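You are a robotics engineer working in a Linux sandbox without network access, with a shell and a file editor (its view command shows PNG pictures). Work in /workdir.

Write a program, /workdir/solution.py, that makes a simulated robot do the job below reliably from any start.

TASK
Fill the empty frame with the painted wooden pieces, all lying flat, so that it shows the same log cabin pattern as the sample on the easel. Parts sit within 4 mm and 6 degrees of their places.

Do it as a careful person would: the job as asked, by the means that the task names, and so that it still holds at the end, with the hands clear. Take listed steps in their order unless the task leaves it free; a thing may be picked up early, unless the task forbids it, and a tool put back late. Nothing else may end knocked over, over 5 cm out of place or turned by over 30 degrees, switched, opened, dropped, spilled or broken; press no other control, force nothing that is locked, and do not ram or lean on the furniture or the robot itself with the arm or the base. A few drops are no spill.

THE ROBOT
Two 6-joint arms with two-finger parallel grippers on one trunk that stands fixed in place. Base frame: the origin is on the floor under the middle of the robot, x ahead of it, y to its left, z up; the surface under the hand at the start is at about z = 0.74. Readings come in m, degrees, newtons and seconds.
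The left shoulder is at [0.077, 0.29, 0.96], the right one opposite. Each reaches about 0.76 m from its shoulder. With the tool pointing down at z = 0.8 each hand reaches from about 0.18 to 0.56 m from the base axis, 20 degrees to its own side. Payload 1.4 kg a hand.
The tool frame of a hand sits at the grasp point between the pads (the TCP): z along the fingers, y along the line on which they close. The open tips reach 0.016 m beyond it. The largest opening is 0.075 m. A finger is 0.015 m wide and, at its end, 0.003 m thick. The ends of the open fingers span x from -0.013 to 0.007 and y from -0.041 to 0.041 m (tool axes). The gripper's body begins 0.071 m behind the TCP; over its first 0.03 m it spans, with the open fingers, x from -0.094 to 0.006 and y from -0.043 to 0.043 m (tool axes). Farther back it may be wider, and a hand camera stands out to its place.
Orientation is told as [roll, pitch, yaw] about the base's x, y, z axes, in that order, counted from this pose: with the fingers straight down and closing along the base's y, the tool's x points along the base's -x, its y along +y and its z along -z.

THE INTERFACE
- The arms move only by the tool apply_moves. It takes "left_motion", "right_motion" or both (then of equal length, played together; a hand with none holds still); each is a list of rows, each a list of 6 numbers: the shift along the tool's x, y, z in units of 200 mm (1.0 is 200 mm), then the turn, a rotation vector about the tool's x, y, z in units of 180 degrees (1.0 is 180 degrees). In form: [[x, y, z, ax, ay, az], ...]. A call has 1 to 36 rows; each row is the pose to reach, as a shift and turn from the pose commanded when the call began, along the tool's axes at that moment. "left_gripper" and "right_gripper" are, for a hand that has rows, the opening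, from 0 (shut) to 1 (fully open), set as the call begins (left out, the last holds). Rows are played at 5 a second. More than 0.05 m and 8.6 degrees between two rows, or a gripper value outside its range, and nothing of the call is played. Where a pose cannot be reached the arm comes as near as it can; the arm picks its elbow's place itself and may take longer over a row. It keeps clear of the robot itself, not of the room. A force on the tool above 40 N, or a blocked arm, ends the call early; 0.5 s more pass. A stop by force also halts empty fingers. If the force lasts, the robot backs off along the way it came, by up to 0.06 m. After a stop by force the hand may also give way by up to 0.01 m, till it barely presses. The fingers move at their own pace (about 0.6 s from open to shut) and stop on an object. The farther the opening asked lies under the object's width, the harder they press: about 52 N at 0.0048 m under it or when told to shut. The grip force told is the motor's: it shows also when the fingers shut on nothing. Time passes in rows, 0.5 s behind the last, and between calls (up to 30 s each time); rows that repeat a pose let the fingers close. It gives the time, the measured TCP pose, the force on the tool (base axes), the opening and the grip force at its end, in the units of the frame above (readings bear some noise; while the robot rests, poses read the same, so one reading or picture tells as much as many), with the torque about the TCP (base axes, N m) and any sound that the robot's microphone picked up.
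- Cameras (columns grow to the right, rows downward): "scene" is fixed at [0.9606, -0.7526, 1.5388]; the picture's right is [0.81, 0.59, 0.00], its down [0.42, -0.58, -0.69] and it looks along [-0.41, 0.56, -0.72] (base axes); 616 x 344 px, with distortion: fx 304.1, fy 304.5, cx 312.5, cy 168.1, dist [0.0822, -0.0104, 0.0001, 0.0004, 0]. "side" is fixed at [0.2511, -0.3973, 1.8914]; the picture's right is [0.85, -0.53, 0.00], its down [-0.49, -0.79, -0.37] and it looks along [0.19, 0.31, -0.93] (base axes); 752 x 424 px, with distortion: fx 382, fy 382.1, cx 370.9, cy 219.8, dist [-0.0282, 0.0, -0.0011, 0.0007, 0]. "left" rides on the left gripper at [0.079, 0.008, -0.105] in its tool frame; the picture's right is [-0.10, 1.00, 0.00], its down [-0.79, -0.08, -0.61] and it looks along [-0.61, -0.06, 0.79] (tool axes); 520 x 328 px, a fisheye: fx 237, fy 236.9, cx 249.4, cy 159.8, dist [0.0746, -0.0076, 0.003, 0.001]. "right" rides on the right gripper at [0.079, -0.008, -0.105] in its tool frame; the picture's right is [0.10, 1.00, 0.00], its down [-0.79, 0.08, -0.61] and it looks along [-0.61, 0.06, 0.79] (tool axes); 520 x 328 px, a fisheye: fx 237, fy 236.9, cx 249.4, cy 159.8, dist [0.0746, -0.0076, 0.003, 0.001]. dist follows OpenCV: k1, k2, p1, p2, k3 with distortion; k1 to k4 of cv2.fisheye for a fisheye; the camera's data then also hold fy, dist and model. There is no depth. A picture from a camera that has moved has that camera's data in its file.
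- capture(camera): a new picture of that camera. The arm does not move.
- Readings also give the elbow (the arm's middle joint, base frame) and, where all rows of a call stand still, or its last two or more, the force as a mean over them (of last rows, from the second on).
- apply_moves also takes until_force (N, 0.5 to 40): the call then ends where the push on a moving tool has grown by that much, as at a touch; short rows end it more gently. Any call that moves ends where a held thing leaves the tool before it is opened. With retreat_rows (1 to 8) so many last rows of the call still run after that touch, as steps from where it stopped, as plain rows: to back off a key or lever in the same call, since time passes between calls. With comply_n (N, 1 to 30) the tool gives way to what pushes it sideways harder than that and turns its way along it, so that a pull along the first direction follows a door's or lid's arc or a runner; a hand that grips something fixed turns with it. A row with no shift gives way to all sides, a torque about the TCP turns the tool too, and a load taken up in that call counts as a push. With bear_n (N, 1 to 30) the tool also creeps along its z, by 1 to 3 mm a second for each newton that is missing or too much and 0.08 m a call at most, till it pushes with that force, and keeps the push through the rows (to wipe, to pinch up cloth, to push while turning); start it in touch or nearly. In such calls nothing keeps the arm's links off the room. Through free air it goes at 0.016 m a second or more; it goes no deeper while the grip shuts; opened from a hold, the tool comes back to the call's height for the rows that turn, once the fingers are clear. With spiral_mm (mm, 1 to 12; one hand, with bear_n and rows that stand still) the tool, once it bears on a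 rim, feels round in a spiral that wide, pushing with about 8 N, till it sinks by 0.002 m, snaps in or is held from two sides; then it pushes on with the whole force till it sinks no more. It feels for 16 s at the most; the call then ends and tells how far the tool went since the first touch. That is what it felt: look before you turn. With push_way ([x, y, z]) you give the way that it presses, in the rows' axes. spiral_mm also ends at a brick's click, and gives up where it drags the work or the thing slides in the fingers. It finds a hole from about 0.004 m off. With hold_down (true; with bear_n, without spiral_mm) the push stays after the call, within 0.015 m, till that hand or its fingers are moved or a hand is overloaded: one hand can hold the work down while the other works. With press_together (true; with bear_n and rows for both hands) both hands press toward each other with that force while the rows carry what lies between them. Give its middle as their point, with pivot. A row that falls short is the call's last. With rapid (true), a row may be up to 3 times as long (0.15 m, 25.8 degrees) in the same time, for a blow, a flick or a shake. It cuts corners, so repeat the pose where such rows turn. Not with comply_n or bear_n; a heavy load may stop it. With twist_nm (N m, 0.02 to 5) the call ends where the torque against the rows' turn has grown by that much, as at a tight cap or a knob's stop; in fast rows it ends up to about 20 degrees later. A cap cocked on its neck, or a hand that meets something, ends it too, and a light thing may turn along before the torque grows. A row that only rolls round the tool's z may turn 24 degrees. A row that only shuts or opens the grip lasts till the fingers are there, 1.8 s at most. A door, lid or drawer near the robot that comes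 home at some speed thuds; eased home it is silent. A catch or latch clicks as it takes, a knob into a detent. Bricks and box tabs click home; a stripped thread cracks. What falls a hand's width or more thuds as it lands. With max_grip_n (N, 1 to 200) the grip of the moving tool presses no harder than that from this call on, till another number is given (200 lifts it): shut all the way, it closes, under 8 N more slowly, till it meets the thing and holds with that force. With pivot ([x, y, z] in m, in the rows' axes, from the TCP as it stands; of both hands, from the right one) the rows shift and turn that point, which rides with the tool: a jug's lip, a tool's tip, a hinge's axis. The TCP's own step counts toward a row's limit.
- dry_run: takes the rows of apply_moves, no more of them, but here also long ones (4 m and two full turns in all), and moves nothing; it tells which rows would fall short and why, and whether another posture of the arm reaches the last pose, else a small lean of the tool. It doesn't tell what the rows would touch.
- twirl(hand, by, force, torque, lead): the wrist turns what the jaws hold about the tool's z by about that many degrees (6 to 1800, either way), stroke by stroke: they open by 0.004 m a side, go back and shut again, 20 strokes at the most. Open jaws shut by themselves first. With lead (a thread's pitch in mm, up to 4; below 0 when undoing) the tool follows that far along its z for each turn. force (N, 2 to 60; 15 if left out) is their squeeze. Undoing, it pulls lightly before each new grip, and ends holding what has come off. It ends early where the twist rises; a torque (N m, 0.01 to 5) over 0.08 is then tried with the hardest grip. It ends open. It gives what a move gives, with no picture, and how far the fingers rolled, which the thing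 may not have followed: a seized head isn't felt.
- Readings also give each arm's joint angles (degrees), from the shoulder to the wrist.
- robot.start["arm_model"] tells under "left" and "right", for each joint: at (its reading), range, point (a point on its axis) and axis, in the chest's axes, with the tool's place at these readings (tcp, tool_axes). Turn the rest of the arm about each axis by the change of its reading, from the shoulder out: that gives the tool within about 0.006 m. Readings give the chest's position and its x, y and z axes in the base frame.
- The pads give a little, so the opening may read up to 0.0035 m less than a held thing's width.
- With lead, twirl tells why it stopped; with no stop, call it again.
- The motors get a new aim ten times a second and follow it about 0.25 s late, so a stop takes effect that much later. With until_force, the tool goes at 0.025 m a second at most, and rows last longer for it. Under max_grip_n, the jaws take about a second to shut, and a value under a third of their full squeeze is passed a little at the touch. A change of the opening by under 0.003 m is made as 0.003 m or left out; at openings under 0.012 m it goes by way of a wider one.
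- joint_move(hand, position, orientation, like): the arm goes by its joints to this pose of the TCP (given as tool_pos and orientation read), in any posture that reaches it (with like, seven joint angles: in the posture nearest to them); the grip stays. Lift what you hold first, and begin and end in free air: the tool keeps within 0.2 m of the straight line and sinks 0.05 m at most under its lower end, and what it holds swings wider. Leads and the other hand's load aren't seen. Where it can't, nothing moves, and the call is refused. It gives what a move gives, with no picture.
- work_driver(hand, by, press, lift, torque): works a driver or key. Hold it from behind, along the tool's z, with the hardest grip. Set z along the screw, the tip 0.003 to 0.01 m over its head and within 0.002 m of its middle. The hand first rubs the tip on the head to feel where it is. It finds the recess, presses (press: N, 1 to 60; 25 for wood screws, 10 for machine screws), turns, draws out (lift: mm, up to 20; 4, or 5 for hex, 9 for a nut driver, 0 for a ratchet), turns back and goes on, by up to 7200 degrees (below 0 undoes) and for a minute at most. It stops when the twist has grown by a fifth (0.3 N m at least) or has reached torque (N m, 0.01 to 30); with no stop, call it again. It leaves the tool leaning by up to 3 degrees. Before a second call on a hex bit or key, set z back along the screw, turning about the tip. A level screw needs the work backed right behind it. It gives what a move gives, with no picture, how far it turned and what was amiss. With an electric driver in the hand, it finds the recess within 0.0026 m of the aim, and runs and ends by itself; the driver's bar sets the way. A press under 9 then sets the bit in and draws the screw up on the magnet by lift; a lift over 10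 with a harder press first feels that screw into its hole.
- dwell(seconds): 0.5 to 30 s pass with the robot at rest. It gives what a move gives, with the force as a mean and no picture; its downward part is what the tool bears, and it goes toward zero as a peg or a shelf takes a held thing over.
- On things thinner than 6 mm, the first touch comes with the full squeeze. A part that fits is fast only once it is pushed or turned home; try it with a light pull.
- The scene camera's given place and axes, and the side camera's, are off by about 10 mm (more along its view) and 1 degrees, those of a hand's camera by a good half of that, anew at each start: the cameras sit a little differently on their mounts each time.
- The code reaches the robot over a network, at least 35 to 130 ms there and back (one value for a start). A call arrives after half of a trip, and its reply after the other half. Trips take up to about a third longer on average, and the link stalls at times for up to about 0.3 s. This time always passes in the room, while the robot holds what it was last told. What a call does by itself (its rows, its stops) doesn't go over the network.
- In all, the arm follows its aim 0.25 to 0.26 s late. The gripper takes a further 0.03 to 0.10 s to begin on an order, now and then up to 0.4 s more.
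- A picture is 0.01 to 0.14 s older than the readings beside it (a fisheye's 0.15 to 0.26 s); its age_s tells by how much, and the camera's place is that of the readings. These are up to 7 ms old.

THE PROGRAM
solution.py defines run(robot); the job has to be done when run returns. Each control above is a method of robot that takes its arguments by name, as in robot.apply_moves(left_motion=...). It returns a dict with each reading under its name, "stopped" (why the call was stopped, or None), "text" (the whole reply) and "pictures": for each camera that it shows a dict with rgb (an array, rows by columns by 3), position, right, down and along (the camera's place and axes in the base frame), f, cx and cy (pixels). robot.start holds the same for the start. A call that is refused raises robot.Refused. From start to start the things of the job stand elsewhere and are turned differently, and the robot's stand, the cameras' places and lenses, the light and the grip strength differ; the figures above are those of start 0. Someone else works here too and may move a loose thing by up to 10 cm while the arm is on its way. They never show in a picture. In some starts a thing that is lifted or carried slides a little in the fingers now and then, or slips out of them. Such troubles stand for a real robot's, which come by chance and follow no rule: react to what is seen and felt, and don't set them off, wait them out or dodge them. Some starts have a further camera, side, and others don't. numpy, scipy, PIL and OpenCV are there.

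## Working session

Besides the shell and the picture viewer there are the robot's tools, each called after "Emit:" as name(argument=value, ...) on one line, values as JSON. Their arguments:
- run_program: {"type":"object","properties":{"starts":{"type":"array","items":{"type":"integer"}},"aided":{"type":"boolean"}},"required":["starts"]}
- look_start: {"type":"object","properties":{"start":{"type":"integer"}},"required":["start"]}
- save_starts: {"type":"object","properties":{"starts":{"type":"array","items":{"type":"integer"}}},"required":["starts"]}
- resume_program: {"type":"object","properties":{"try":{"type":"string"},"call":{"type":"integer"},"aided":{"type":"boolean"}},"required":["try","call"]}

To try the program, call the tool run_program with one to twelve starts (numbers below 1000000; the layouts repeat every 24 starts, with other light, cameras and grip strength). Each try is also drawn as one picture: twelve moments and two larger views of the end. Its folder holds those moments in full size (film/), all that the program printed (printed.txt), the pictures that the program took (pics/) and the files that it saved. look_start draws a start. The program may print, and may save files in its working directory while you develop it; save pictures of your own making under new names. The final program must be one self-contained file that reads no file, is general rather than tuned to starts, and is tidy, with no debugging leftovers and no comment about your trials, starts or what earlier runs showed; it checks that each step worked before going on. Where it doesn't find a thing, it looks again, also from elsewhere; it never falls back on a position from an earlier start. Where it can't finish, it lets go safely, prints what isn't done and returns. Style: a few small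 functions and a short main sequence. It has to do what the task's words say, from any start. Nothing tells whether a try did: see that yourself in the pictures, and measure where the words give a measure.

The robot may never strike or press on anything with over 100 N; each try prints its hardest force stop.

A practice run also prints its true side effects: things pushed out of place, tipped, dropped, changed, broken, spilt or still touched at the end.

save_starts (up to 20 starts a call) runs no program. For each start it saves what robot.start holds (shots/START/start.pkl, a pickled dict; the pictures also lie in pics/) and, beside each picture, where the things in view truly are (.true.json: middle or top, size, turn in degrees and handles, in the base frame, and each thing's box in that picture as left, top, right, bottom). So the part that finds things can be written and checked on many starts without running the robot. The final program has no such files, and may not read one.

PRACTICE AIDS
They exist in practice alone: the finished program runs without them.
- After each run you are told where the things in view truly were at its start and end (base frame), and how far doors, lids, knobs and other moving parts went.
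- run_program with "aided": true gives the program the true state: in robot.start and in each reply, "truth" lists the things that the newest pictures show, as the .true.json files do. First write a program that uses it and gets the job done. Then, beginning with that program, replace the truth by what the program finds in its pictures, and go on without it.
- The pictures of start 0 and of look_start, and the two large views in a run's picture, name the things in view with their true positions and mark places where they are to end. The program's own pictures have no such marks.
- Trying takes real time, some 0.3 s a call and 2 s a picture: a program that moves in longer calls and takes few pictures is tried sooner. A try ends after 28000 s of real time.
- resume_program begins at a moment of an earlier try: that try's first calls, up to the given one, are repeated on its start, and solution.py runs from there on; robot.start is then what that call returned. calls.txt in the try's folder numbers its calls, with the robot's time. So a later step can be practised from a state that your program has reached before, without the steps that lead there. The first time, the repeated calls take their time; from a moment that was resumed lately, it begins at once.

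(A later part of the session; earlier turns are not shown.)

```bash
cd /workdir && cat src/f_*.py
```

```text
# ---------------------------------------------------------------- the first survey

# Bearing, radius, height, tilt, lean and turn of the tool.
STATIONS = [(-55, 0.25, 0.96, -10, 0, 0), (-35, 0.4, 0.92, 0, 15, -40), (15, 0.35, 1.0, 10, 0, -100),
            (25, 0.4, 0.96, 10, 0, -75), (0, 0.35, 0.96, 20, -20, -20), (-10, 0.25, 0.94, -10, 0, 0),
            (45, 0.33, 0.93, 0, 0, 0), (20, 0.35, 0.96, 20, 20, 20), (-5, 0.3, 1.0, 10, -15, 40),
            (-5, 0.4, 1.0, 30, 0, 75), (-35, 0.35, 1.0, 10, 0, 100)]
PARKED = (-60, 0.28, 0.98, 0, 0, 0)
TABLE_TINT = np.array([1.0, 0.72, 0.46])
CELL = 3 * MM
CELLS = grid(np.arange(-0.1, 1.0, CELL), np.arange(-1.0, 0.9, CELL))
MAP_SHAPE = len(np.arange(-0.1, 1.0, CELL)), -1


def balance_colours(arm, views):
    """Scale the camera's channels so that the table gets its usual tint."""
    pixels = np.concatenate([view.rgb[:200:4, 100:420:4].reshape(-1, 3) for view in views]).astype(float)
    warmth = pixels[:, 0] - pixels[:, 2]
    arm.balance = np.float32(TABLE_TINT / np.median(pixels[warmth > 0.6 * np.percentile(warmth, 97)], axis=0))


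def calibrate_fingers(world, arm, views):
    found, prior = fingertip_pixels(views), world.state.copy()
    for _ in range(3):
        R, p = arm.mount(arm.error + np.r_[np.zeros((1, 24)), 1e-6 * np.eye(24)])
        pixels = views[0].pixels((fingertips(views[0].opening) - p[:, None]) @ R).reshape(25, 4)
        jacobian = np.zeros((4, len(prior)))
        jacobian[:, arm.index] = (pixels[1:] - pixels[0]).T / 1e-6
        cov = world.correct(prior, world.cov, jacobian, found.ravel() - pixels[0], np.ones(4))
    world.cov = cov


def calibrate_roughly(world, views):
    """Adjust the arms until patches of the same paint coincide between the pictures."""
    blobs = [[(paint, pixels) for paint in range(DARK) if paint != WHITE for pixels in view.patches(paint)] for view in views]
    centres = [np.array([pixels.mean(0) for _, pixels in found]).reshape(-1, 2) for found in blobs]
    source, colour = np.array([(n, colour) for n, found in enumerate(blobs) for colour, _ in found]).T
    first, second = np.nonzero((colour[:, None] == colour) & (source[:, None] < source))
    prior = world.state.copy()
    for scale in np.geomspace(0.06, 0.005, 16):
        errors = world.state[:48] + np.r_[np.zeros((1, 48)), 1e-6 * np.eye(48)]
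        spots = np.concatenate([view.on_plane(pixels, TABLE + 0.6 * STRIP, errors[:, view.arm.index])
                                for view, pixels in zip(views, centres)], axis=1)[..., :2]
        near = norm(spots[0] - np.array([views[n].arm.base[:2] for n in source])) < 0.85
        gaps = spots[:, first] - spots[:, second]
        weight = near[first] * near[second] / (1 + (norm(gaps[0]) / scale) ** 2) ** 2 / scale**2
        jacobian = np.zeros((2 * len(first), len(prior)))
        jacobian[:, :48] = (gaps[1:] - gaps[0]).reshape(48, -1).T / 1e-6
        world.correct(prior, world.cov, jacobian, -gaps[0].ravel(), np.repeat(weight, 2))


def paint_map(views, height):
    """For each cell of a level plane, the share of the pictures that show each label there."""
    votes = np.zeros((len(CELLS), HIDDEN + 1), np.float32)
    points = np.c_[CELLS, np.full(len(CELLS), height)]
    for view in views:
        way = view.arm.camera(view.q)[1] - points
        weight = (way[:, 2] / norm(way)) ** 2 / norm(way)
        cells = np.flatnonzero(weight > 0.2)
        votes[cells, view.at(view.project(points[cells]))] += weight[cells]
    return (votes[:, :HIDDEN] / (votes[:, :HIDDEN].sum(1, keepdims=True) + 0.2)).reshape(*MAP_SHAPE, HIDDEN)


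def find_table(shares):
    """Distance of each cell from the table's edge."""
    bare = cv2.morphologyEx(np.uint8(shares[..., OTHER] > 0.6), cv2.MORPH_OPEN, np.ones((7, 7)))
    _, patches, stats, _ = cv2.connectedComponentsWithStats(bare)
    hull = cv2.convexHull(cv2.findNonZero(np.uint8(patches == 1 + stats[1:, 4].argmax())))
    return CELL * cv2.distanceTransform(cv2.fillConvexPoly(0 * bare, hull, 1), cv2.DIST_L2, 3)


def find_sample(world, views):
    """Pose of the sample on its easel, from the rings of paint round its red square."""
    marks = [(piece.slot[0] + slot_half(piece) * step * np.eye(2)[piece.slot[1]], piece.paint)
             for piece in world.pieces for step in (-0.7, 0, 0.7)]
    points, colours = np.array([[*xy, 0] for xy, _ in marks]), np.array([colour for _, colour in marks])

    def score(poses):
        R = rot(2, poses[:, 3]) @ rot(1, -poses[:, 4])
        spots = poses[:, None, :3] + points @ R.transpose(0, 2, 1)
        return np.mean([view.at(view.project(spots)) == colours for view in views], axis=(0, 2))

    guesses = []
    for view in views:
        count, _, stats, centres = cv2.connectedComponentsWithStats(np.uint8(view.labels == 0))
        for spot in view.on_plane(centres[1:][stats[1:, 4] > 40], TABLE + 0.108):
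            guesses += [[*spot, yaw, 59 * DEG] for yaw in np.arange(-80, 81, 20) * DEG]
    guesses = np.array(guesses)
    pose, fit = best_of(score, guesses[score(guesses).argmax()], np.array([0.01, 0.01, 0.01, 0.15, 0.05]), world.rng, 80, 7)
    return pose if fit > 0.05 else None


def find_frame(world, shares, facing):
    """The frame is a dark square with table all round it."""
    dark, cells = shares[..., DARK] - shares[..., OTHER], np.arange(-45, 46) * CELL
    best = -np.inf
    for yaw in facing + np.arange(-45, 45, 3) * DEG:
        extent = abs(grid(cells, cells) @ rot(2, yaw)[:2, :2]).max(1).reshape(91, 91)
        inside, ring = extent < FRAME_OUT, abs(extent - FRAME_OUT - 0.01) < 0.01
        response = cv2.filter2D(dark, -1, np.float32(inside / inside.sum() - ring / ring.sum())) * (world.table > 0.05)
        if response.max() > best:
            best, pose = response.max(), (rot(2, yaw), np.r_[CELLS[response.argmax()], TABLE + FRAME_HEIGHT / 2])
    if best > 1:
        world.put(world.frame, pose, LYING)


def rectangle(points):
    """Centre, yaw, length and width of the least rectangle round some points of the table."""
    centre, size, angle = cv2.minAreaRect(np.float32(points[:, :2] / MM))
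    return np.r_[np.array(centre) * MM, (angle + 90 * (size[1] > size[0])) * DEG, max(size) * MM, min(size) * MM]


def find_pieces(world, shares):
    """Share out the patches of each paint among the pieces by their sizes."""
    for paint in {piece.paint for piece in world.pieces}:
        count, patches = cv2.connectedComponents(np.uint8((shares[..., paint] > 0.5) & (world.table > 0)))
        found = np.array([rectangle(CELLS[patches.ravel() == n]) for n in range(1, count)]).reshape(-1, 5)
        found = found[world.clearance(np.c_[found[:, :2], np.full(len(found), TABLE + 0.05)][:, None], boxes=world.easel) > 0.01]
        pieces = [piece for piece in world.pieces if piece.paint == paint]
        misfit = np.array([norm((found[:, 3:] - 2 * piece.half[:2]) * [1, 0.7]) for piece in pieces])
        for row, column in zip(*linear_sum_assignment(np.minimum(misfit, 22 * MM) ** 2)):
            if misfit[row, column] < 22 * MM:
                world.put(pieces[row], (rot(2, found[column, 2]), np.r_[found[column, :2], TABLE + STRIP / 2]), LYING)


def easel_boxes(sample):
    """The leaning board, and the ledge that it stands on."""
    level, foot = rot(2, sample[3]), np.r_[sample[:2], TABLE]
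    board = level @ rot(1, -sample[4])
    return [(board, sample[:3] + board @ [0.015, 0, -0.015], np.array([0.135, 0.112, 0.022])),
            (level, foot + level @ [0.01, 0, 0], np.array([0.085, 0.112, 0.025]))]


def table_margin(world, points):
    """How far points are inside the table's edge."""
    cells = np.clip((points[..., :2] - CELLS[0]) / CELL, 0, np.array(world.table.shape) - 1).astype(int)
    return world.table[cells[..., 0], cells[..., 1]]


def fit_to_patch(world, view, piece, pixels):
    """Lay a piece over a patch of its paint, flat on the table or propped up; gives how well that fits, and the pose."""
    trials = []
    for lift, play in ((0, LYING), (6 * MM, LOOSE), (13 * MM, LOOSE), (22 * MM, LOOSE)):
        x, y, yaw, length, _ = rectangle(view.on_plane(pixels, TABLE + STRIP + lift))
        if -14 * MM < length - 2 * piece.half[0] < 30 * MM and not any(trial[0] > 1.65 for trial in trials):
            world.put(piece, (rot(2, yaw), np.array([x, y, TABLE + STRIP / 2 + lift])), play)
            world.state[piece.index], score = world.guess(view, piece, world.state[piece.index], 1.5 * play)
            world.align_alone(view, [piece], (5, 3, 2))
            trials.append(((piece.fit + max(score, 0)) * (piece.shown > 7) + 0.12 * (lift == 0), world.pose(piece), play))
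    piece.known = False
    return max(trials, key=lambda trial: trial[0], default=(0, None, None))


def discover(world, view, piece):
    """Look for a piece among the patches of its paint, telling it from others of that paint."""
    rivals = [other for other in world.pieces if other.paint == piece.paint and other.parent is None]
    before = {other: (world.pose(other), other.known, other.play) for other in rivals}
    labels = world.labels_without(view, [other for other in world.seated() if other.paint == piece.paint])
    state, cov, found = world.state.copy(), world.cov.copy(), {}
    for other in rivals:
        other.known = False
    for pixels in view.patches(piece.paint, labels):
        spot = view.on_plane(pixels.mean(0)[None], TABLE + STRIP)
        if (table_margin(world, spot) > 0 and norm(spot - view.arm.camera(view.q)[1]) < 0.5
                and world.clearance(spot[None] + 0.03 * Z, boxes=world.easel) > 0):
            *trial, winner = max(((*fit_to_patch(world, view, other, pixels), other) for other in rivals), key=lambda t: t[0])
            if trial[0] > found.get(winner, [1.05])[0]:
                found[winner] = trial
    world.state[:], world.cov = state, cov
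    for other in rivals:
        pose, other.known, other.play = before[other]
        if other in found and not (other.known and norm(pose[1] - found[other][1][1]) < 6 * MM):
            world.put(other, *found[other][1:])
        other.seen = other in found
    for other, (_, pose, _) in found.items():
        if piece not in found and piece.known and norm(before[piece][0][1] - pose[1]) < 0.02:
            world.put(piece, before[other][0], LYING)
            piece.known = before[other][1]
    return piece.seen


def make_map(world, views):
    """Calibrate both arms on the survey's pictures and find the things on the table."""
    for arm in world.arms:
        own = [view for view in views if view.arm is arm]
        balance_colours(arm, own)
        calibrate_fingers(world, arm, own)
        for view in own:
            view.label()
    calibrate_roughly(world, views)
    shares = paint_map(views, TABLE + 0.9 * STRIP)
    world.table = find_table(shares)
    world.sample = find_sample(world, views)
    world.easel = easel_boxes(world.sample)
    find_frame(world, shares, world.sample[3])
    find_pieces(world, shares)
    cov = world.cov.copy()
    for _ in range(2):
        world.cov = cov.copy()
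        for view in views:
            world.absorb(view)
    for piece in world.pieces:
        for view in views:
            if not piece.known:
                discover(world, view, piece)
```

```bash
cd /workdir && cat src/g_*.py
```

```text
# ---------------------------------------------------------------- planning

ORDER = [16, 13, 12, 9, 8, 5, 4, 1, 0, 2, 3, 6, 7, 10, 11, 14, 15]
SLACK = FRAME_IN - 5 * STRIP
DEPTH = 9 * MM
SHORTS = np.arange(0, 140, 10) * MM


def pick_of(poses, index):
    return poses[0][index], poses[1][index]


def carried(poses, points):
    """Points given in tool axes, for each pose of the tool."""
    return poses[1][..., None, :] + points @ np.swapaxes(poses[0], -1, -2)


def outline(piece):
    return grid(np.linspace(-1, 1, 13), [-1, 1], [-1]) * piece.half


def room(world, poses, opening, without=(), held=None):
    """How far the hand, and what it holds, stays from the table and the things at each pose."""
    points = np.r_[body_points(), finger_points(opening)]
    if held is not None:
        points = np.r_[points, carried(world.local(held), outline(held)) @ DOWN]
    spots, margins = carried(poses, points), 4 * MM * (np.arange(len(points)) < len(body_points()))
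    above = (spots[..., 2] - margins).min(-1) - TABLE
    return np.minimum(world.clearance(spots, margins, world.boxes([*without, held])), above)


def strain(arm, poses):
    """Cost of working at these poses: it grows near the joints' limits and is infinite beyond."""
    leeway = np.minimum(arm.leeway(*poses), arm.leeway(*shifted(poses, 0.015 * Z)))
    return np.where(leeway > 0, np.maximum(1 - leeway / (20 * DEG), 0) ** 2, np.inf)


def lowest(R, opening):
    """Height of the fingertips' lowest corner over the TCP."""
    return (R[..., 2, :] @ finger_sections(opening)[:, 0].reshape(-1, 3).T).min(-1)


def grip_cost(piece, grip):
    """A grip should be upright and central, with the piece's end in the camera's sight."""
    R, p = grip
    tips, back = p + 0.012 * R[..., 2], -R[..., 0] * [1, 1, 0]
    unseen = (tips * back).sum(-1) / norm(back) + piece.half[0] > 0.074
    return (norm(tips[..., :2]) / 0.08) ** 2 + (R[..., 2, 0] / np.sin(27 * DEG)) ** 2 + 0.5 * unseen


def grasps(piece, rolls=(0,)):
    """Ways to pinch a piece: the tool's poses in its axes, the openings and the costs."""
    length, width = piece.half[:2]
    along, tilt, roll = grid(np.arange(9 * MM - length, length - 8 * MM, 9 * MM),
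                             np.array([-20, -10, 0, 10, 20, 30]) * DEG, np.array(rolls) * DEG).T
    R, opening = rot(0, roll) @ rot(1, -tilt) @ DOWN, (2 * width + 10 * MM) / np.cos(roll)
    tips = np.where(roll == 0, STRIP / 2 - DEPTH, 2.5 * MM - STRIP / 2)
    p = np.c_[along - 0.012 * R[:, 0, 2], -0.016 * R[:, 1, 2], tips - lowest(R, opening[0]) * (roll == 0)]
    for n in np.flatnonzero(roll):
        p[n, 2] -= lowest(R[n], opening[n])
    cost = grip_cost(piece, (R, p)) + abs(roll) / (5 * DEG)
    return (R, p), opening, np.where(opening * abs(np.sin(roll)) < 11.5 * MM, cost, np.inf)


def slot_pose(piece):
    """A piece's place in the frame's axes, packed tight into the far left corner."""
    return rot(2, piece.slot[1] * np.pi / 2), np.r_[piece.slot[0] + SLACK, FLOOR + STRIP / 2]


def placings(world, arm, piece, grips):
    """For each grip the cost of the best way to lay the piece, its flip and how far short of its place."""
    R, p = slot_pose(piece)
    shorts = SHORTS[(SHORTS == 0) | (p[0] - slot_half(piece)[0] - SHORTS > 0.02 - FRAME_IN)]
    flip, short = grid(range(len(piece.flips)), shorts).T
    spots = R @ piece.flips[flip.astype(int)], p + 0.014 * Z - short[:, None] * X
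    poses = chain(world.pose(world.frame), spots, (grips[0][:, None], grips[1][:, None]))
    cost = strain(arm, poses) + 3 * (short > 0) + short / 0.03
    fine = np.isfinite(cost)
    cost[fine] += np.where(world.clearance(carried(pick_of(poses, fine), body_points()), boxes=world.easel) < 6 * MM, np.inf, 0)
    best = cost.argmin(1)
    return cost.min(1), piece.flips[flip[best].astype(int)], short[best]


def laying_costs(world, piece):
    """For each arm and grasp the cost of laying the piece; infinite where it is much worse than need be."""
    grips, _, cost = grasps(piece)
    costs = np.array([cost + placings(world, arm, piece, grips)[0] for arm in world.arms])
    return np.where(costs < costs.min() + 1.8, costs, np.inf)


def plan_pick(world, piece):
    """The best arm, grip and opening: straight for the frame if possible, else for a first move."""
    pose, onward = world.pose(piece), laying_costs(world, piece)
    for rolls in ((0,), (-22, -12, 12, 22)):
        grips, opening, cost = grasps(piece, rolls)
        options = []
        for arm, laying in zip(world.arms, onward):
            for flip in piece.flips:
                turned = chain((flip, np.zeros(3)), grips)
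                total = strain(arm, chain(pose, turned)) + (np.minimum(laying, cost / 4 + onward.min() + 2) if len(rolls) == 1 else cost)
                options += [(total[n], arm, pick_of(turned, n), opening[n]) for n in np.flatnonzero(np.isfinite(total))]
        best = np.inf, None
        for total, arm, grip, width in sorted(options, key=lambda option: option[0]):
            if total >= best[0]:
                break
            gap = room(world, chain(pose, grip), width, [piece])
            if gap > 1 * MM:
                best = min(best, (total + max(0.006 - gap, 0) / 0.003 * (len(rolls) == 1), (arm, grip, width)), key=lambda b: b[0])
        if best[1]:
            return best[1]
    return None


def plan_rest(world, arm, piece, grip):
    """A free spot to put the piece down on, from where it can be taken to the frame."""
    x, y, yaw = grid(np.arange(0.24, 0.62, 0.03), np.arange(-0.6, 0.61, 0.03), np.arange(0, 360, 30) * DEG).T
    spots = rot(2, yaw), np.c_[x, y, np.full(len(x), TABLE + STRIP / 2)]
    cost = strain(arm, chain(spots, grip)) + norm(spots[1][:, :2] - [0.36, 0])
    cost[table_margin(world, spots[1]) < piece.half[0] + 0.03] = np.inf
    spots, cost = pick_of(spots, np.isfinite(cost)), cost[np.isfinite(cost)]
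    axis = spots[1][:, None] + np.linspace(-1, 1, 9)[:, None] * piece.half[0] * spots[0][:, None, :, 0]
    gap = world.clearance(axis, piece.half[1], world.boxes([piece]))
    cost += np.where(gap > 0.012, np.maximum(0.035 - gap, 0) / 0.01, np.inf)
    spots, cost = pick_of(spots, np.isfinite(cost)), cost[np.isfinite(cost)]
    grips, onward = grasps(piece)[0], np.full(len(cost), 20.0)
    for other, laying in zip(world.arms, laying_costs(world, piece)):
        for n in np.argsort(laying)[:8]:
            for flip in piece.flips:
                onward = np.minimum(onward, laying[n] + strain(other, chain(spots, (flip, np.zeros(3)), pick_of(grips, n))))
    for n in np.argsort(cost + onward)[:50]:
        if room(world, shifted(chain(pick_of(spots, n), grip), 8 * MM * Z), 0.045, [piece]) > 4 * MM:
            return pick_of(spots, n)
    return None


def leaning(arm, spot, lean, yaw):
    """Tool axes that are turned by the yaw, then leant to reach out toward the spot."""
    bearing = np.arctan2(*(spot - arm.base)[1::-1])
    return rot(2, bearing) @ rot(1, -lean) @ rot(2, yaw - bearing) @ DOWN


def plan_push(world, piece, spot, way, distance):
    """An arm and a pose of its shut fingers just short of a spot on the piece's side."""
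    points, bottom = finger_points(0.0), world.pose(piece)[1][2] - STRIP / 2
    lean, turn, height = grid(np.array([0, 12, 24, 34, 45, 55]) * DEG, np.arange(0, 360, 45) * DEG, np.array([5, 9, 13.5]) * MM).T
    options = []
    for arm in world.arms:
        R = leaning(arm, spot, lean, np.arctan2(way[1], way[0]) + turn)
        fingers = points @ R.transpose(0, 2, 1)
        rise = height - lowest(R, 0.0)
        ahead = np.where(fingers[..., 2] + rise[:, None] < STRIP + 1 * MM, fingers @ way, -1)
        front = ahead > ahead.max(1, keepdims=True) - 1 * MM
        p = spot - (fingers * front[..., None]).sum(1) / front.sum(1, keepdims=True)
        p[:, 2] = bottom + rise
        start, end = (R, p - 5 * MM * way), (R, p + distance * way)
        cost = strain(arm, start) + strain(arm, end) + lean / (40 * DEG) + height / 0.02 + 0.6 * abs(np.sin(2 * turn))
        for n in np.flatnonzero(np.isfinite(cost)):
            gap = min(room(world, pick_of(start, n), 0.0), room(world, pick_of(end, n), 0.0, [piece]))
            if gap > 1.5 * MM:
                options.append((cost[n] + max(0.004 - gap, 0) / 0.002, arm, (R[n], p[n])))
    return min(options, key=lambda option: option[0])[1:] if options else None


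def plan_drag(world, piece):
    """An arm, a pose with its shut fingertips on top of the piece, and a shift that draws it to a better spot."""
    pose, options = world.pose(piece), []
    lean, turn, along = grid(np.array([0, 15, 30, 40, 48, 56]) * DEG, np.array([-105, -90, -45, 0, 45, 90, 105]) * DEG,
                             np.linspace(-1, 1, 5) * (piece.half[0] - 8 * MM)).T
    for arm in world.arms:
        R = leaning(arm, pose[1], lean, np.arctan2(*(pose[1] - arm.base)[1::-1]) + turn)
        p = carried(pose, along[:, None] * X + STRIP / 2 * Z) - FINGER[0, 0] * R[..., 2] * [1, 1, 0] - lowest(R, 0.0)[:, None] * Z
        cost = 0.5 * strain(arm, (R, p)) + lean / (30 * DEG) + abs(along) / 0.1
        cost[room(world, (R, p), 0.0, [piece]) < 1 * MM] = np.inf
        options += [(cost.min(), arm, pick_of((R, p), cost.argmin()))]
    cost, arm, press = min(options, key=lambda option: option[0])
    bearing, length = grid(np.arange(0, 360, 15) * DEG, [0.03, 0.06, 0.09, 0.12]).T
    shifts = length[:, None] * rot(2, bearing)[..., 0]
    steps = shifts[:, None] * np.linspace(0.2, 1, 5)[:, None]
    sweep = carried(pose, outline(piece) + 4 * MM * Z) + steps[:, :, None]
    fixed = world.clearance(sweep, boxes=world.boxes([other for other in world.pieces if other.parent is None]))
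    loose = world.clearance(sweep, boxes=world.boxes([piece]))
    cost += strain(arm, shifted(press, shifts)) + np.maximum(norm((press[1] + shifts - arm.base)[:, :2]) - 0.5, 0) / 0.03
    cost += length / 0.2 + np.maximum(0.02 - loose[:, -1], 0) / 0.012 + 2 * (loose.min(1) < 1 * MM) + 6 * (fixed.min(1) < 4 * MM)
    cost += 20 * (table_margin(world, sweep[:, -1]).min(1) < 0.02)
    cost += 10 * (room(world, (press[0], press[1] + steps), 0.0, [piece]).min(1) < -3 * MM)
    return (arm, press, shifts[cost.argmin()]) if np.isfinite(cost.min()) else None


def plan_view(world, spot, distance):
    """An arm and a pose from which its camera looks steeply at a spot, and otherwise than the last time."""
    yaw, tilt, extra = grid(np.arange(0, 360, 20) * DEG, np.arange(-45, 31, 15) * DEG, [0, 0.06, 0.14]).T
    R = rot(2, yaw) @ rot(1, -tilt) @ DOWN
    sight, last = R @ [-0.4, 0, 0.917], (spot - world.eye) / norm(spot - world.eye)
    options = []
    for arm in world.arms:
        poses = R, spot - (distance + extra)[:, None] * sight - R @ arm.given_mount[1]
        cost = strain(arm, poses) + 4 * (1 + sight[:, 2]) + extra / 0.1 + 4 * np.maximum(0.55 - norm(sight - last), 0)
        cost += 0.3 * abs(arm.joints(*poses) - arm.q).max(1) + 5 * (room(world, poses, WIDEST) < 0.02)
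        options.append((cost.min(), arm, pick_of(poses, cost.argmin())))
    return min(options, key=lambda option: option[0])[1:]
```

```bash
cd /workdir && cat src/h_*.py
```

```text
# ---------------------------------------------------------------- looking and moving about

def held_by(world, arm):
    return next((piece for piece in world.pieces if piece.parent is arm), None)


def snapshot(world, arm):
    time.sleep(0.3)
    return View(world.robot.capture(camera=arm.side)["pictures"][arm.side], arm)


def look(world, arm, piece=None):
    """Take in a picture; a piece that is wanted but not where it was is sought in all of it."""
    view = snapshot(world, arm)
    if held_by(world, arm):
        world.stir(held_by(world, arm), 0.3 * HELD)
    world.absorb(view)
    if piece is not None and not piece.seen:
        world.lose(piece)
        discover(world, view, piece)
    return view


def swing(world, arm, goal, opening=None):
    """Go through free air to these joint angles, by a detour if something is in the way."""
    options = []
    for rise, pull in ((0, 0), (0.04, 0.03), (0.08, 0.1), (0.14, 0.18)):
        stops = [arm.q, goal]
        for q in (arm.q, goal) if rise else ():
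            R, p = arm.tool(q)
            outward = (p - arm.base) * [1, 1, 0]
            stops.insert(-1, arm.joints(R, p + rise * Z - min(pull, norm(outward) - 0.25) * outward / norm(outward)))
        path = np.concatenate([np.linspace(first, second, 14) for first, second in zip(stops, stops[1:])])
        gaps = room(world, arm.tool(path), WIDEST, held=held_by(world, arm))
        options.append((min(gaps.min() - min(gaps[0], gaps[-1], 0.02), -3 * MM), -rise, stops))
    return arm.play([*max(options, key=lambda option: option[:2])[2][1:], goal], opening)


def park(world, arm):
    if not arm.parked:
        swing(world, arm, arm.station(*PARKED), None if held_by(world, arm) else WIDEST)
    arm.parked = True


def travel(world, arm, goal, opening=None):
    """Bring one arm to these joint angles, with the other standing aside."""
    park(world, world.arms[arm is world.arms[0]])
    if arm.parked:
        arm.jump(arm.station(*PARKED))
    arm.parked = False
    return swing(world, arm, goal, opening)


def hover(world, arm, pose, height, opening=None):
    return travel(world, arm, arm.joints(*shifted(pose, height * Z)), opening)


def inspect(world, spot, distance, piece=None):
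    arm, pose = plan_view(world, spot, distance)
    hover(world, arm, pose, 0.0, WIDEST)
    look(world, arm, piece)


def find(world, piece):
    """Seek a lost piece where it was last, then all over the table."""
    for distance in (0.2, 0.28, 0.24) if piece.play is not None else ():
        if not piece.known:
            inspect(world, np.r_[world.pose(piece)[1][:2], TABLE], distance, piece)
    for arm in world.arms:
        for station in STATIONS:
            if not piece.known:
                travel(world, arm, arm.station(*station), WIDEST)
                look(world, arm, piece)
    return piece.known


def survey(world):
    """Look over the table with both hands."""
    views = []
    for arm in world.arms:
        arm.jump(arm.station(*PARKED))
    for arm in world.arms:
        for station in STATIONS:
            arm.jump(arm.station(*station))
            views.append(snapshot(world, arm))
        arm.jump(arm.station(*PARKED))
    make_map(world, views)


# ---------------------------------------------------------------- handling the pieces

def holds(arm, piece):
    return abs(arm.opening - 2 * piece.half[1]) < 8 * MM


def carrying(world, arm, piece):
    """Whether the piece is still in the fingers; if not, the hand comes clear and it counts as lost."""
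    if piece.parent is arm and holds(arm, piece):
        return True
    world.lose(piece)
    arm.rise(0.03, WIDEST)
    return False


def approach(world, arm, piece, pose, opening):
    """Come down to a pose that is given in the piece's axes; tells whether the piece stayed where it was."""
    planned = world.pose(piece)
    hover(world, arm, chain(planned, pose), 0.055, WIDEST)
    for height in (0.018, 0.0):
        world.stir(piece, 0.4 * piece.play)
        view = look(world, arm, piece)
        if height and piece.known and piece.parent is None:
            discover(world, view, piece)
        if not piece.known or norm(carried(world.pose(piece), SIGNS * piece.half) - carried(planned, SIGNS * piece.half)).max() > 0.012:
            arm.rise(0.04 if height == 0 else 0.005)
            return False
        arm.glide(shifted(chain(world.pose(piece), pose), height * Z), opening, within=None if height else 1.8 * MM)
    return True


def pick(world, piece, arm, grip, opening):
    """Pinch the piece and lift it; tells whether it is in the hand."""
    if not approach(world, arm, piece, grip, opening):
        return False
    arm.grip(0.0)
    if holds(arm, piece):
        R, p = chain(invert(world.origin(arm)), world.pose(piece))
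        roll, pitch, yaw = angles_of(R)
        square = euler(np.array([0, pitch, yaw - wrap(yaw, np.pi / 2)])) if abs(wrap(yaw, np.pi)) < 1 else \
            euler(np.array([roll, 0, yaw - wrap(yaw, np.pi / 2)]))
        world.put(piece, chain(world.origin(arm), (square, p * [1, 0, 1])), HELD, arm)
        if arm.rise(0.05):
            look(world, arm)
    return carrying(world, arm, piece)


def grip_on(world, piece):
    """The tool's pose in the axes of the piece that it holds."""
    return chain(invert(world.local(piece)), (DOWN, np.zeros(3)))


def let_go(world, arm, piece, landing, parent=None):
    arm.grip(2 * piece.half[1] + 9 * MM)
    world.put(piece, landing, LOOSE, parent)
    arm.rise(0.018)
    arm.rise(0.03, WIDEST)
    look(world, arm, piece)
    world.flatten(piece)


def rest(world, arm, piece, spot):
    """Put the piece down on the table for another grasp."""
    hover(world, arm, chain(spot, grip_on(world, piece)), 0.05)
    if carrying(world, arm, piece):
        look(world, arm)
        pose = chain(spot, grip_on(world, piece))
        arm.glide(shifted(pose, max(2 * MM, TABLE + 2 * MM - pose[1][2] - lowest(pose[0], 0.03)) * Z))
        let_go(world, arm, piece, spot)


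def jostle(world):
    world.stir(world.frame, 0.5 * LYING * [1, 1, 0, 0, 0, 0.5])
    for piece in world.seated():
        world.stir(piece, 0.2 * LYING)


def seat(world, arm, piece, flip, short):
    """Lower the piece beside its neighbours, slide it against them and let it drop the last bit."""
    turn, place = slot_pose(piece)
    turn, place, first = turn @ flip, place - short * X, not world.seated()

    def tool_for(gap, lift, pitch=0.0):
        grip = grip_on(world, piece)
        flat = chain((turn, place), grip)
        least = (FRAME_HEIGHT / 2 if first else FLOOR + STRIP) + 1.2 * MM - flat[1][2] - lowest(flat[0], STRIP)
        shift = [-gap * (short == 0), -gap, max(least, lift)]
        return chain(world.pose(world.frame), (rot(1, pitch) @ turn, place + shift), grip)

    walled_in = (place[:2] - slot_half(piece)).min() < 0.01 - FRAME_IN
    slide, pitch = (8.5 * MM, 3.3 * DEG) if first else (11 * MM * walled_in, 0.0)
    hover(world, arm, tool_for(5 * MM, 0.055, pitch), 0.0)
    for lift, within in ((0.024, None), (slide, 2 * MM)):
        if not carrying(world, arm, piece):
            return
        look(world, arm)
        arm.glide(tool_for(5 * MM, lift, pitch), within=within)
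    if carrying(world, arm, piece):
        arm.glide(tool_for(-2 * MM, slide, pitch), speed=0.015, within=2.7 * MM, free=False)
        if first:
            arm.glide(tool_for(-2 * MM, 3 * MM), speed=0.015, free=False)
        jostle(world)
        let_go(world, arm, piece, chain(world.pose(world.frame), (turn, place)), world.frame)


def fetch(world, piece, plan):
    """Take the piece to its place, or to a spot from where that can be done."""
    arm, start = plan[0], world.pose(piece)
    if pick(world, piece, *plan):
        grip = grip_on(world, piece)
        cost, flip, short = (column[0] for column in placings(world, arm, piece, (grip[0][None], grip[1][None])))
        depth = STRIP / 2 - grip[1][2] - lowest(grip[0], STRIP)
        sound = piece.seen and 4 * MM < depth < 13 * MM and abs(grip[0][2, 1]) < 0.1 and -grip[0][2, 2] > np.cos(34 * DEG)
        if sound and cost + grip_cost(piece, grip) < laying_costs(world, piece).min() + 2.6:
            seat(world, arm, piece, flip, short)
        else:
            rest(world, arm, piece, plan_rest(world, arm, piece, grip) or start)


def drag(world, piece):
    """Draw a piece that cannot be pinched nearer, or into the open, with the fingertips on its top."""
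    plan = plan_drag(world, piece)
    if plan is None:
        return False
    arm, press, shift = plan
    press = chain(invert(world.pose(piece)), press)
    if approach(world, arm, piece, shifted(press, 3 * MM * Z), 0.0):
        press = shifted(chain(world.pose(piece), press), -5 * MM * Z)
        arm.glide(press, speed=0.02, free=False)
        arm.glide(shifted(press, shift), speed=0.05, free=False)
        arm.rise(0.025)
        arm.rise(0.04, WIDEST)
        world.put(piece, shifted(world.pose(piece), shift), LOOSE)
        look(world, arm, piece)
        world.flatten(piece)
    return True


def gaps_of(world, piece):
    """How far each end of a piece is from its place, and the piece's axes, both in the frame's axes."""
    (R, p), (turn, place) = chain(invert(world.pose(world.frame)), world.pose(piece)), slot_pose(piece)
    R = max((R @ flip for flip in piece.flips), key=lambda R: R[:, 0] @ turn[:, 0])
    return place - p + np.outer([-1, 1], (turn - R)[:, 0]) * piece.half[0], R


def nudge(world, piece):
    """Push a piece in the frame toward its place with the shut fingers."""
    gaps, R = gaps_of(world, piece)
    along, across = piece.slot[1], 1 - piece.slot[1]
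    sideways = gaps[:, across]
    if sideways.max() > min(gaps[:, along].mean(), 3 * MM):
        share = 0.6 * np.clip(np.diff(sideways)[0] / (0.25 * abs(sideways).sum() + 2 * MM), -1, 1)
        axis, gap = across, np.interp(share, [-1, 1], sideways)
        offset = share * piece.half[0] * R[:, 0] - piece.half[1] * R[:, 1] * np.sign(R[across, 1])
    else:
        axis, gap, offset = along, gaps[:, along].mean(), -piece.half[0] * R[:, 0]
    distance, turn = min(max(gap, 0) + 2.5 * MM, 0.04), world.pose(world.frame)[0]
    way = turn[:, axis]
    plan = plan_push(world, piece, world.pose(piece)[1] + turn @ offset, way, distance)
    if plan is None:
        return False
    arm, pose = plan[0], chain(invert(world.pose(piece)), plan[1])
    if approach(world, arm, piece, chain(invert(world.pose(piece)), shifted(plan[1], -5 * MM * way)), 0.0):
        arm.glide(shifted(chain(world.pose(piece), pose), distance * way), speed=0.025, within=2.5 * MM, free=False)
        arm.glide(shifted(arm.tool(), 0.02 * Z - 8 * MM * way), free=False)
        jostle(world)
        world.put(piece, shifted(world.pose(piece), min(distance, gap) * way), LOOSE, world.frame)
        arm.rise(0.03, WIDEST)
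        look(world, arm, piece)
        world.flatten(piece)
    return True


# ---------------------------------------------------------------- the job

def in_place(world, piece, tolerance):
    gaps = gaps_of(world, piece)[0][:, :2]
    return piece.parent is world.frame and piece.play is LYING and -3.5 * MM < gaps.min() and gaps.max() < tolerance


def pushable(world, piece):
    """Whether a piece lies in the frame so that pushes toward the far left corner bring it home."""
    gaps, R = gaps_of(world, piece)
    return (gaps[:, :2].min() > -3.5 * MM and gaps[:, 1].max() < 0.025 and gaps[:, 2].min() > -0.012
            and R[piece.slot[1], 0] > np.cos(25 * DEG) and abs(slot_pose(piece)[1][0] - gaps[:, 0].mean()) < FRAME_IN)


def lay(world, piece, tolerance):
    """Work on one piece until it is seen to lie flat in its place."""
    failures, doubted = 0, False
    for _ in range(24):
        if not piece.known and not find(world, piece):
            return False
        if piece.parent is None and pushable(world, piece):
            world.put(piece, world.pose(piece), LOOSE, world.frame)
            world.flatten(piece)
        if in_place(world, piece, tolerance):
            return True
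        if piece.parent is world.frame and not doubted and gaps_of(world, piece)[0].max() < 0.01:
            inspect(world, world.pose(piece)[1], 0.19, piece)
            world.flatten(piece)
            doubted = True
            continue
        doubted = False
        if piece.parent is world.frame and pushable(world, piece) and nudge(world, piece):
            continue
        if piece.parent is world.frame:
            world.put(piece, world.pose(piece), LOOSE)
        plan = plan_pick(world, piece) if failures % 3 < 2 else None
        if plan:
            fetch(world, piece, plan)
        elif not drag(world, piece):
            return False
        failures += not piece.known or plan is None
    return False


def run(robot):
    world = World(robot)
    survey(world)
    for piece in world.pieces:
        find(world, piece)
    for rank, number in enumerate(ORDER):
        if not lay(world, world.pieces[number], 2.2 * MM):
            print("Not done: the", world.pieces[number])
            break
    for arm in world.arms:
        park(world, arm)
```

```bash
cd /workdir && cat t2.py off.py dv.py rp.py mock.py; ls runs
```

```text
from off import *
ims=[];S={}
for s in RUNS:
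    w,V,G=survey_views(s); t=time.time(); make_map(w,V); compare(w,s)
    for arm in w.arms: e=arm.error; print('    ',arm.side,e[:6]/DEG,e[12:15]/MM,e[15:18]/DEG,e[18:21]/MM,e[21:]/DEG)
    S[s]=(w,V,G)
    sh=paint_map(V,TABLE+.8*STRIP); im=(sh@PAL[:11]).astype(np.uint8); im[abs(w.table-0.003)<0.002]=[0,255,0]; ims.append(im[::-1,::-1][20:340])
print(time.time()-t); tile(ims,3); pickle.dump(S,open('S.pkl','wb'))
import pickle,glob,sys,time as _t
import numpy as np
from lib_truth import load
def src(parts):
    return ''.join(open(f).read() for f in sorted(glob.glob('/workdir/src/[%s]_*.py'%parts)))
open('/workdir/m.py','w').write(src('a-y'))
from m import *
import m
np.set_printoptions(precision=2,suppress=True,linewidth=200)
RUNS={0:'012',2:'013',6:'013',9:'013',13:'013',15:'013',20:'013',23:'013'}
class Rb: pass
def survey_views(s):
    rb=Rb(); rb.start=load(s)[0]; w=World(rb); V=[]; G=[]
    for tag,h,r,pic in pickle.load(open(f'runs/{RUNS[s]}_start{s}/log.pkl','rb')):
        a=w.arms[h=='left']; a.read(r); (V if tag=='survey' else G).append(View(pic,a))
    return w,V,G
PAL=np.array([[0,0,255],[255,255,255],[0,170,0],[0,230,255],[255,60,0],[220,150,255],[160,0,120],[170,220,220],[160,160,0],[20,40,70],[90,130,170],[0,0,0]],np.uint8)
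def overlay(w,v,sc=1.5):
    im=cv2.resize((255*(v.rgb[:,:,::-1]/255.)**0.7).astype(np.uint8),None,fx=sc,fy=sc,interpolation=cv2.INTER_CUBIC)
    for b in w.bodies:
        if b.known:
            rows=w.edges_in_sight(v,[b])
            if len(rows):
              for u in w.edge_pixels(v,w.state[None],rows,w.edges[rows,0])[0]: cv2.circle(im,tuple(int(x) for x in (u+0.5)*sc),1,(0,255,0) if b.seen else (0,0,255),-1)
    return im
def tile(ims,n,f='v/a.png'):
    ims=list(ims)+[ims[0]*0]*(-len(ims)%n); cv2.imwrite(f,np.vstack([np.hstack(ims[i:i+n]) for i in range(0,len(ims),n)]))
def compare(w,s,verbose=False):
    T=load(s%24)[1]; A=[];B=[];dy=[];miss=[]
    for t in T:
        n=t['name'].split()[0]; b=w.frame if n=='empty' else [p for p in w.pieces if COLOURS[p.colour]==n and abs(2*p.half[0]-t['size'][0])<.002][0]
        if not b.known: miss.append(f"{n}{t['size'][0]}"); continue
        R,p=w.pose(b); A.append(p[:2]); B.append(t['centre'][:2]); dy.append(wrap(angles_of(R)[2]-t['yaw']*DEG,np.pi/2 if n in('empty','red') else np.pi))
    A,B=np.array(A),np.array(B); a=np.median(dy); 
    for _ in range(3):
        E=(A-A.mean(0))@rot(2,a)[:2,:2]-(B-B.mean(0)); E-=np.median(E,0); C=B-B.mean(0); g=norm(E)<0.02; a+=(C[g,0]*E[g,1]-C[g,1]*E[g,0]).sum()/(C[g]**2).sum()
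    print(s,'missing',miss,[str(p) for p in w.pieces if not p.known and p.colour==8],'shift',np.median(A-B,0)/MM,'rot %.2f'%(a/DEG),'err med %.1f max %.1f frame %.1f'%(np.median(norm(E))/MM,norm(E).max()/MM,norm(E[0])/MM),'yaw rms %.2f'%(np.std(dy)/DEG),'scale %.4f'%((C*E).sum()/(C**2).sum()),'sample',w.sample[:3],(w.sample[3:]/DEG).round())
def pin(w,s,doubt):
    for b in w.bodies: b.known=False
    for t in load(s%24)[1]:
        n=t['name'].split()[0]; b=w.frame if n=='empty' else [p for p in w.pieces if COLOURS[p.colour]==n and abs(2*p.half[0]-t['size'][0])<.002][0]
        w.put(b,(rot(2,t['yaw']*DEG),np.array(t['centre'])),doubt)
from off import *
def world_of(run,snap):
    M=pickle.load(open(f'runs/{run}/dbg/map.pkl','rb')); rb=Rb(); rb.start=load(0)[0]; w=World(rb)
    w.sample=M['sample']; w.easel=easel_boxes(w.sample); w.table=M['table'].astype(np.float32)
    for a,g in zip(w.arms,M['mounts']): a.given_mount=g
    restore(w,snap if snap is not None else M['snap']); return w,M
def restore(w,s):
    w.state[:]=s['state']; w.cov=s['cov'].astype(float)
    for b,(par,k,play) in zip(w.bodies,s['b']): b.parent={None:None,'frame':w.frame,'right':w.arms[0],'left':w.arms[1]}[par]; b.known=k; b.play=play
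    for a,x in zip(w.arms,s['arms']): a.q,a.q_seen,a.opening,a.balance,a.friction,a.sag,a.aim=x
def mkview(w,side,q,opening,png,lens):
    v=View.__new__(View); v.arm=w.arms[side=='left']; v.q=q; v.opening=opening; v.rgb=cv2.imdecode(png,1); v.size=np.array(v.rgb.shape[1::-1]); v.focal,v.centre,v.lens=lens; v.label(); return v
def get(run,n,when='after'):
    d=pickle.load(open(f'runs/{run}/dbg/{n:03d}.pkl','rb')); w,M=world_of(run,d[when]); v=mkview(w,d['side'],d['q'],d['opening'],d['png'],d['lens'])
    for b,s,f in zip(w.bodies,d['seen'],d['fit']): b.seen=s; b.fit=f
    return w,v
def show(run,ns,cols=3,sc=1.25,when='after',raw=False,crop=None):
    ims=[]
    for n in ns:
        w,v=get(run,n,when)
        if raw:
            for b in w.bodies: b.known=False
        im=overlay(w,v,sc)
        if crop: im=im[int(crop[1]*sc):int(crop[3]*sc),int(crop[0]*sc):int(crop[2]*sc)].copy()
        cv2.putText(im,str(n),(4,18),0,.6,(255,255,0),2); ims.append(im)
    tile(ims,cols)
if __name__=='__main__':
    ns=list(map(int,sys.argv[2:])); show(sys.argv[1],ns,3 if len(ns)>4 else 2,1.0 if len(ns)>4 else 1.4)
from dv import *
import os
def replay(run,upto=999,hook=None,remap=True):
    w,M=world_of(run,None); last=M['snap']
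    if remap:
        w2=World(w.robot)
        for a,b in zip(w2.arms,w.arms): a.given_mount=b.given_mount; a.q=b.q
        w=w2; make_map(w,[mkview(w,*v) for v in M['views']])
    n=0
    while n<upto and os.path.exists(f'runs/{run}/dbg/{n+1:03d}.pkl'):
        n+=1; d=pickle.load(open(f'runs/{run}/dbg/{n:03d}.pkl','rb')); s=d['before']; new=[]
        for a,x in zip(w.arms,s['arms']): a.q,a.opening=x[0],x[2]
        for b,(par,k,play),old in zip(w.bodies,s['b'],last['b']):
            P={None:None,'frame':w.frame,'right':w.arms[0],'left':w.arms[1]}[par]; x=s['state'][b.index].copy()
            if k and (par!=old[0] or abs(x-last['state'][b.index]).max()>1e-9):
                if par=='frame' and run<'017': x[2]+=.002
                w.put(b,chain(w.origin(P),(euler(x[3:]),x[:3])),HELD if par in('left','right') else getattr(m,'SEATED',LYING) if par else LYING,P); new.append(b)
            elif k and b.known: w.stir(b,np.sqrt(np.maximum(np.diag(s['cov'])[b.index]-np.diag(last['cov'])[b.index],0)))
            if not k: b.known=False; b.parent=None
        v=mkview(w,d['side'],d['q'],d['opening'],d['png'],d['lens']); w.absorb(v); last=d['after']
        if hook: hook(w,v,n,new)
    return w,v
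def gaps(w,p): return (gaps_of(w,p)[0][:,:2]/MM).ravel()
if __name__=='__main__':
  for run in sys.argv[1:]:
    first={}; ff=[]
    def hook(w,v,n,new):
        if w.frame.shown>4: ff.append(w.frame.fit)
        for b in new:
            if b.parent is w.frame: first[b]=(n,gaps(w,b),b.fit,b.shown)
    w,v=replay(run,hook=hook); print(run,'frame fit',np.percentile(ff,[5,25,50]))
    for b,(n,g,f,sh) in first.items(): print(f'  l{n}',COLOURS[b.colour],round(2*b.half[0]/MM),g.round(1),'f%.2f s%.0f'%(f,sh),'end',gaps(w,b).round(1))
"""kinematic mock: ideal arm, perfect knowledge"""
from off import *
import types
L=pickle.load(open('layouts.pkl','rb')); EA=pickle.load(open('easels.pkl','rb'))
class Mock:
    class Refused(Exception): pass
    def __init__(s):
        s.start=load(0)[0]; s.pose={}; s.w={'left':.075,'right':.075}; s.t=0; s.worst=0; s.calls=0
    def rep(s):
        r={'stopped':None}
        for h,(R,p) in s.pose.items(): r[h+'_orientation']=angles_of(R@DOWN)/DEG; r[h+'_tool_pos']=p; r[h+'_gripper_width']=s.w[h]
        return r
    def joint_move(s,hand,position,orientation): s.pose[hand]=euler(np.array(orientation)*DEG)@DOWN,np.array(position); s.t+=1.3; return s.rep()
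    def apply_moves(s,**k):
        h='left' if 'left_motion' in k else 'right'; rows=np.array(k[h+'_motion']); assert len(rows)<=36
        a=np.r_[np.zeros((1,6)),rows]; Rr=Rotation.from_rotvec(a[:,3:]*np.pi)
        assert norm(np.diff(a[:,:3],axis=0)).max()*.2<.05 and (Rr[:-1].inv()*Rr[1:]).magnitude().max()<8.6*DEG
        s.pose[h]=chain(s.pose[h],(Rr[-1].as_matrix(),rows[-1,:3]*.2)); s.t+=.2*len(rows)+.6; s.calls+=1
        if h+'_gripper' in k: s.w[h]=k[h+'_gripper']*.075 or s.shut
        return s.rep()
def setup(s):
    rb=Mock(); w=World(rb); e=EA[s]; w.sample=np.array(e); w.easel=easel_boxes(w.sample)
    w.table=np.full((len(np.arange(-0.1,1.0,CELL)),len(np.arange(-1.0,.9,CELL))),.3)
    for t in L[s]:
        if t['name']=='empty':
            yaw=e[3]+wrap(t['yaw']-e[3],np.pi/2); w.put(w.frame,(rot(2,yaw),np.r_[t['xy'],TABLE+.007]),LYING)
        else:
            b=min((p for p in w.pieces if COLOURS[p.colour]==t['name'] and not p.known),key=lambda p:abs(2*p.half[0]-t['L']))
            w.put(b,(rot(2,t['yaw']),np.r_[t['xy'],TABLE+.009]),LYING)
    for a in w.arms: a.friction*=0; a.sag*=0; a.jump(a.station(*PARKED))
    return rb,w
m.discover=lambda *a:True
def fake_look(w,arm,piece=None):
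    w.robot.t+=2.3
    for b in w.bodies: b.seen=True; b.fit=1
m.look=fake_look
ev=[]
def tr(name):
    f=getattr(m,name)
    def g(w,*a,**k):
        p=[x for x in a if isinstance(x,Body)][0]; w.robot.shut=2*p.half[1]-.002
        if name=='pick' and abs(a[2][0][1,2])>.05: ev.append('~')
        r=f(w,*a,**k); ev.append({'pick':'','rest':'R','seat':'S','nudge':'n','drag':'d'}[name]+('!' if r is False else '')+(str(round(a[3]/MM)) if name=='seat' and a[3] else '')); return r
    setattr(m,name,g)
for n in ('pick','rest','seat','nudge','drag'):
    if hasattr(m,n): tr(n)
_play=Arm.play
def play(a,aims,opening=None):
    if len(aims)<=4 and abs(aims[-1]-a.aim).max()>.2:
        st=np.array([a.aim,*aims]); path=np.concatenate([np.linspace(x,y,14) for x,y in zip(st,st[1:])])
        g=room(W[0],a.tool(path),WIDEST,held=held_by(W[0],a)).min()
        if g<.004: ev.append('<%.0f>'%(g/MM))
    return _play(a,aims,opening)
Arm.play=play; W=[0]
if __name__=='__main__':
  for s in map(int,sys.argv[1:]) if sys.argv[1:] else range(24):
    rb,w=setup(s); W[0]=w; out=[]; t=time.process_time()
    for n in ORDER:
        p=w.pieces[n]; ev.clear(); ok=m.lay(w,p,.002); e=''.join(ev)
        if e!='S': out.append(f"{COLOURS[p.colour][:3]}{2*p.half[0]/MM:.0f}:{e}"+('' if ok else ' FAIL'))
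        if not ok: w.put(p,chain(w.pose(w.frame),slot_pose(p)),LYING,w.frame)
    print(s,'t%.0f cpu%.0f'%(rb.t,time.process_time()-t),' '.join(out))
003_start3
004_start0
005_start0
005_start24
005_start48
006_start0
006_start24
007_start3
008_start3
009_start4
010_start4
010_start5
011_start0
011_start13
011_start15
011_start18
011_start2
011_start20
011_start23
011_start6
011_start9
012_start0
013_start13
013_start15
013_start2
013_start20
013_start23
013_start6
013_start9
014_start0
014_start3
015_start3
015_start4
016_start21
016_start3
016_start4
```

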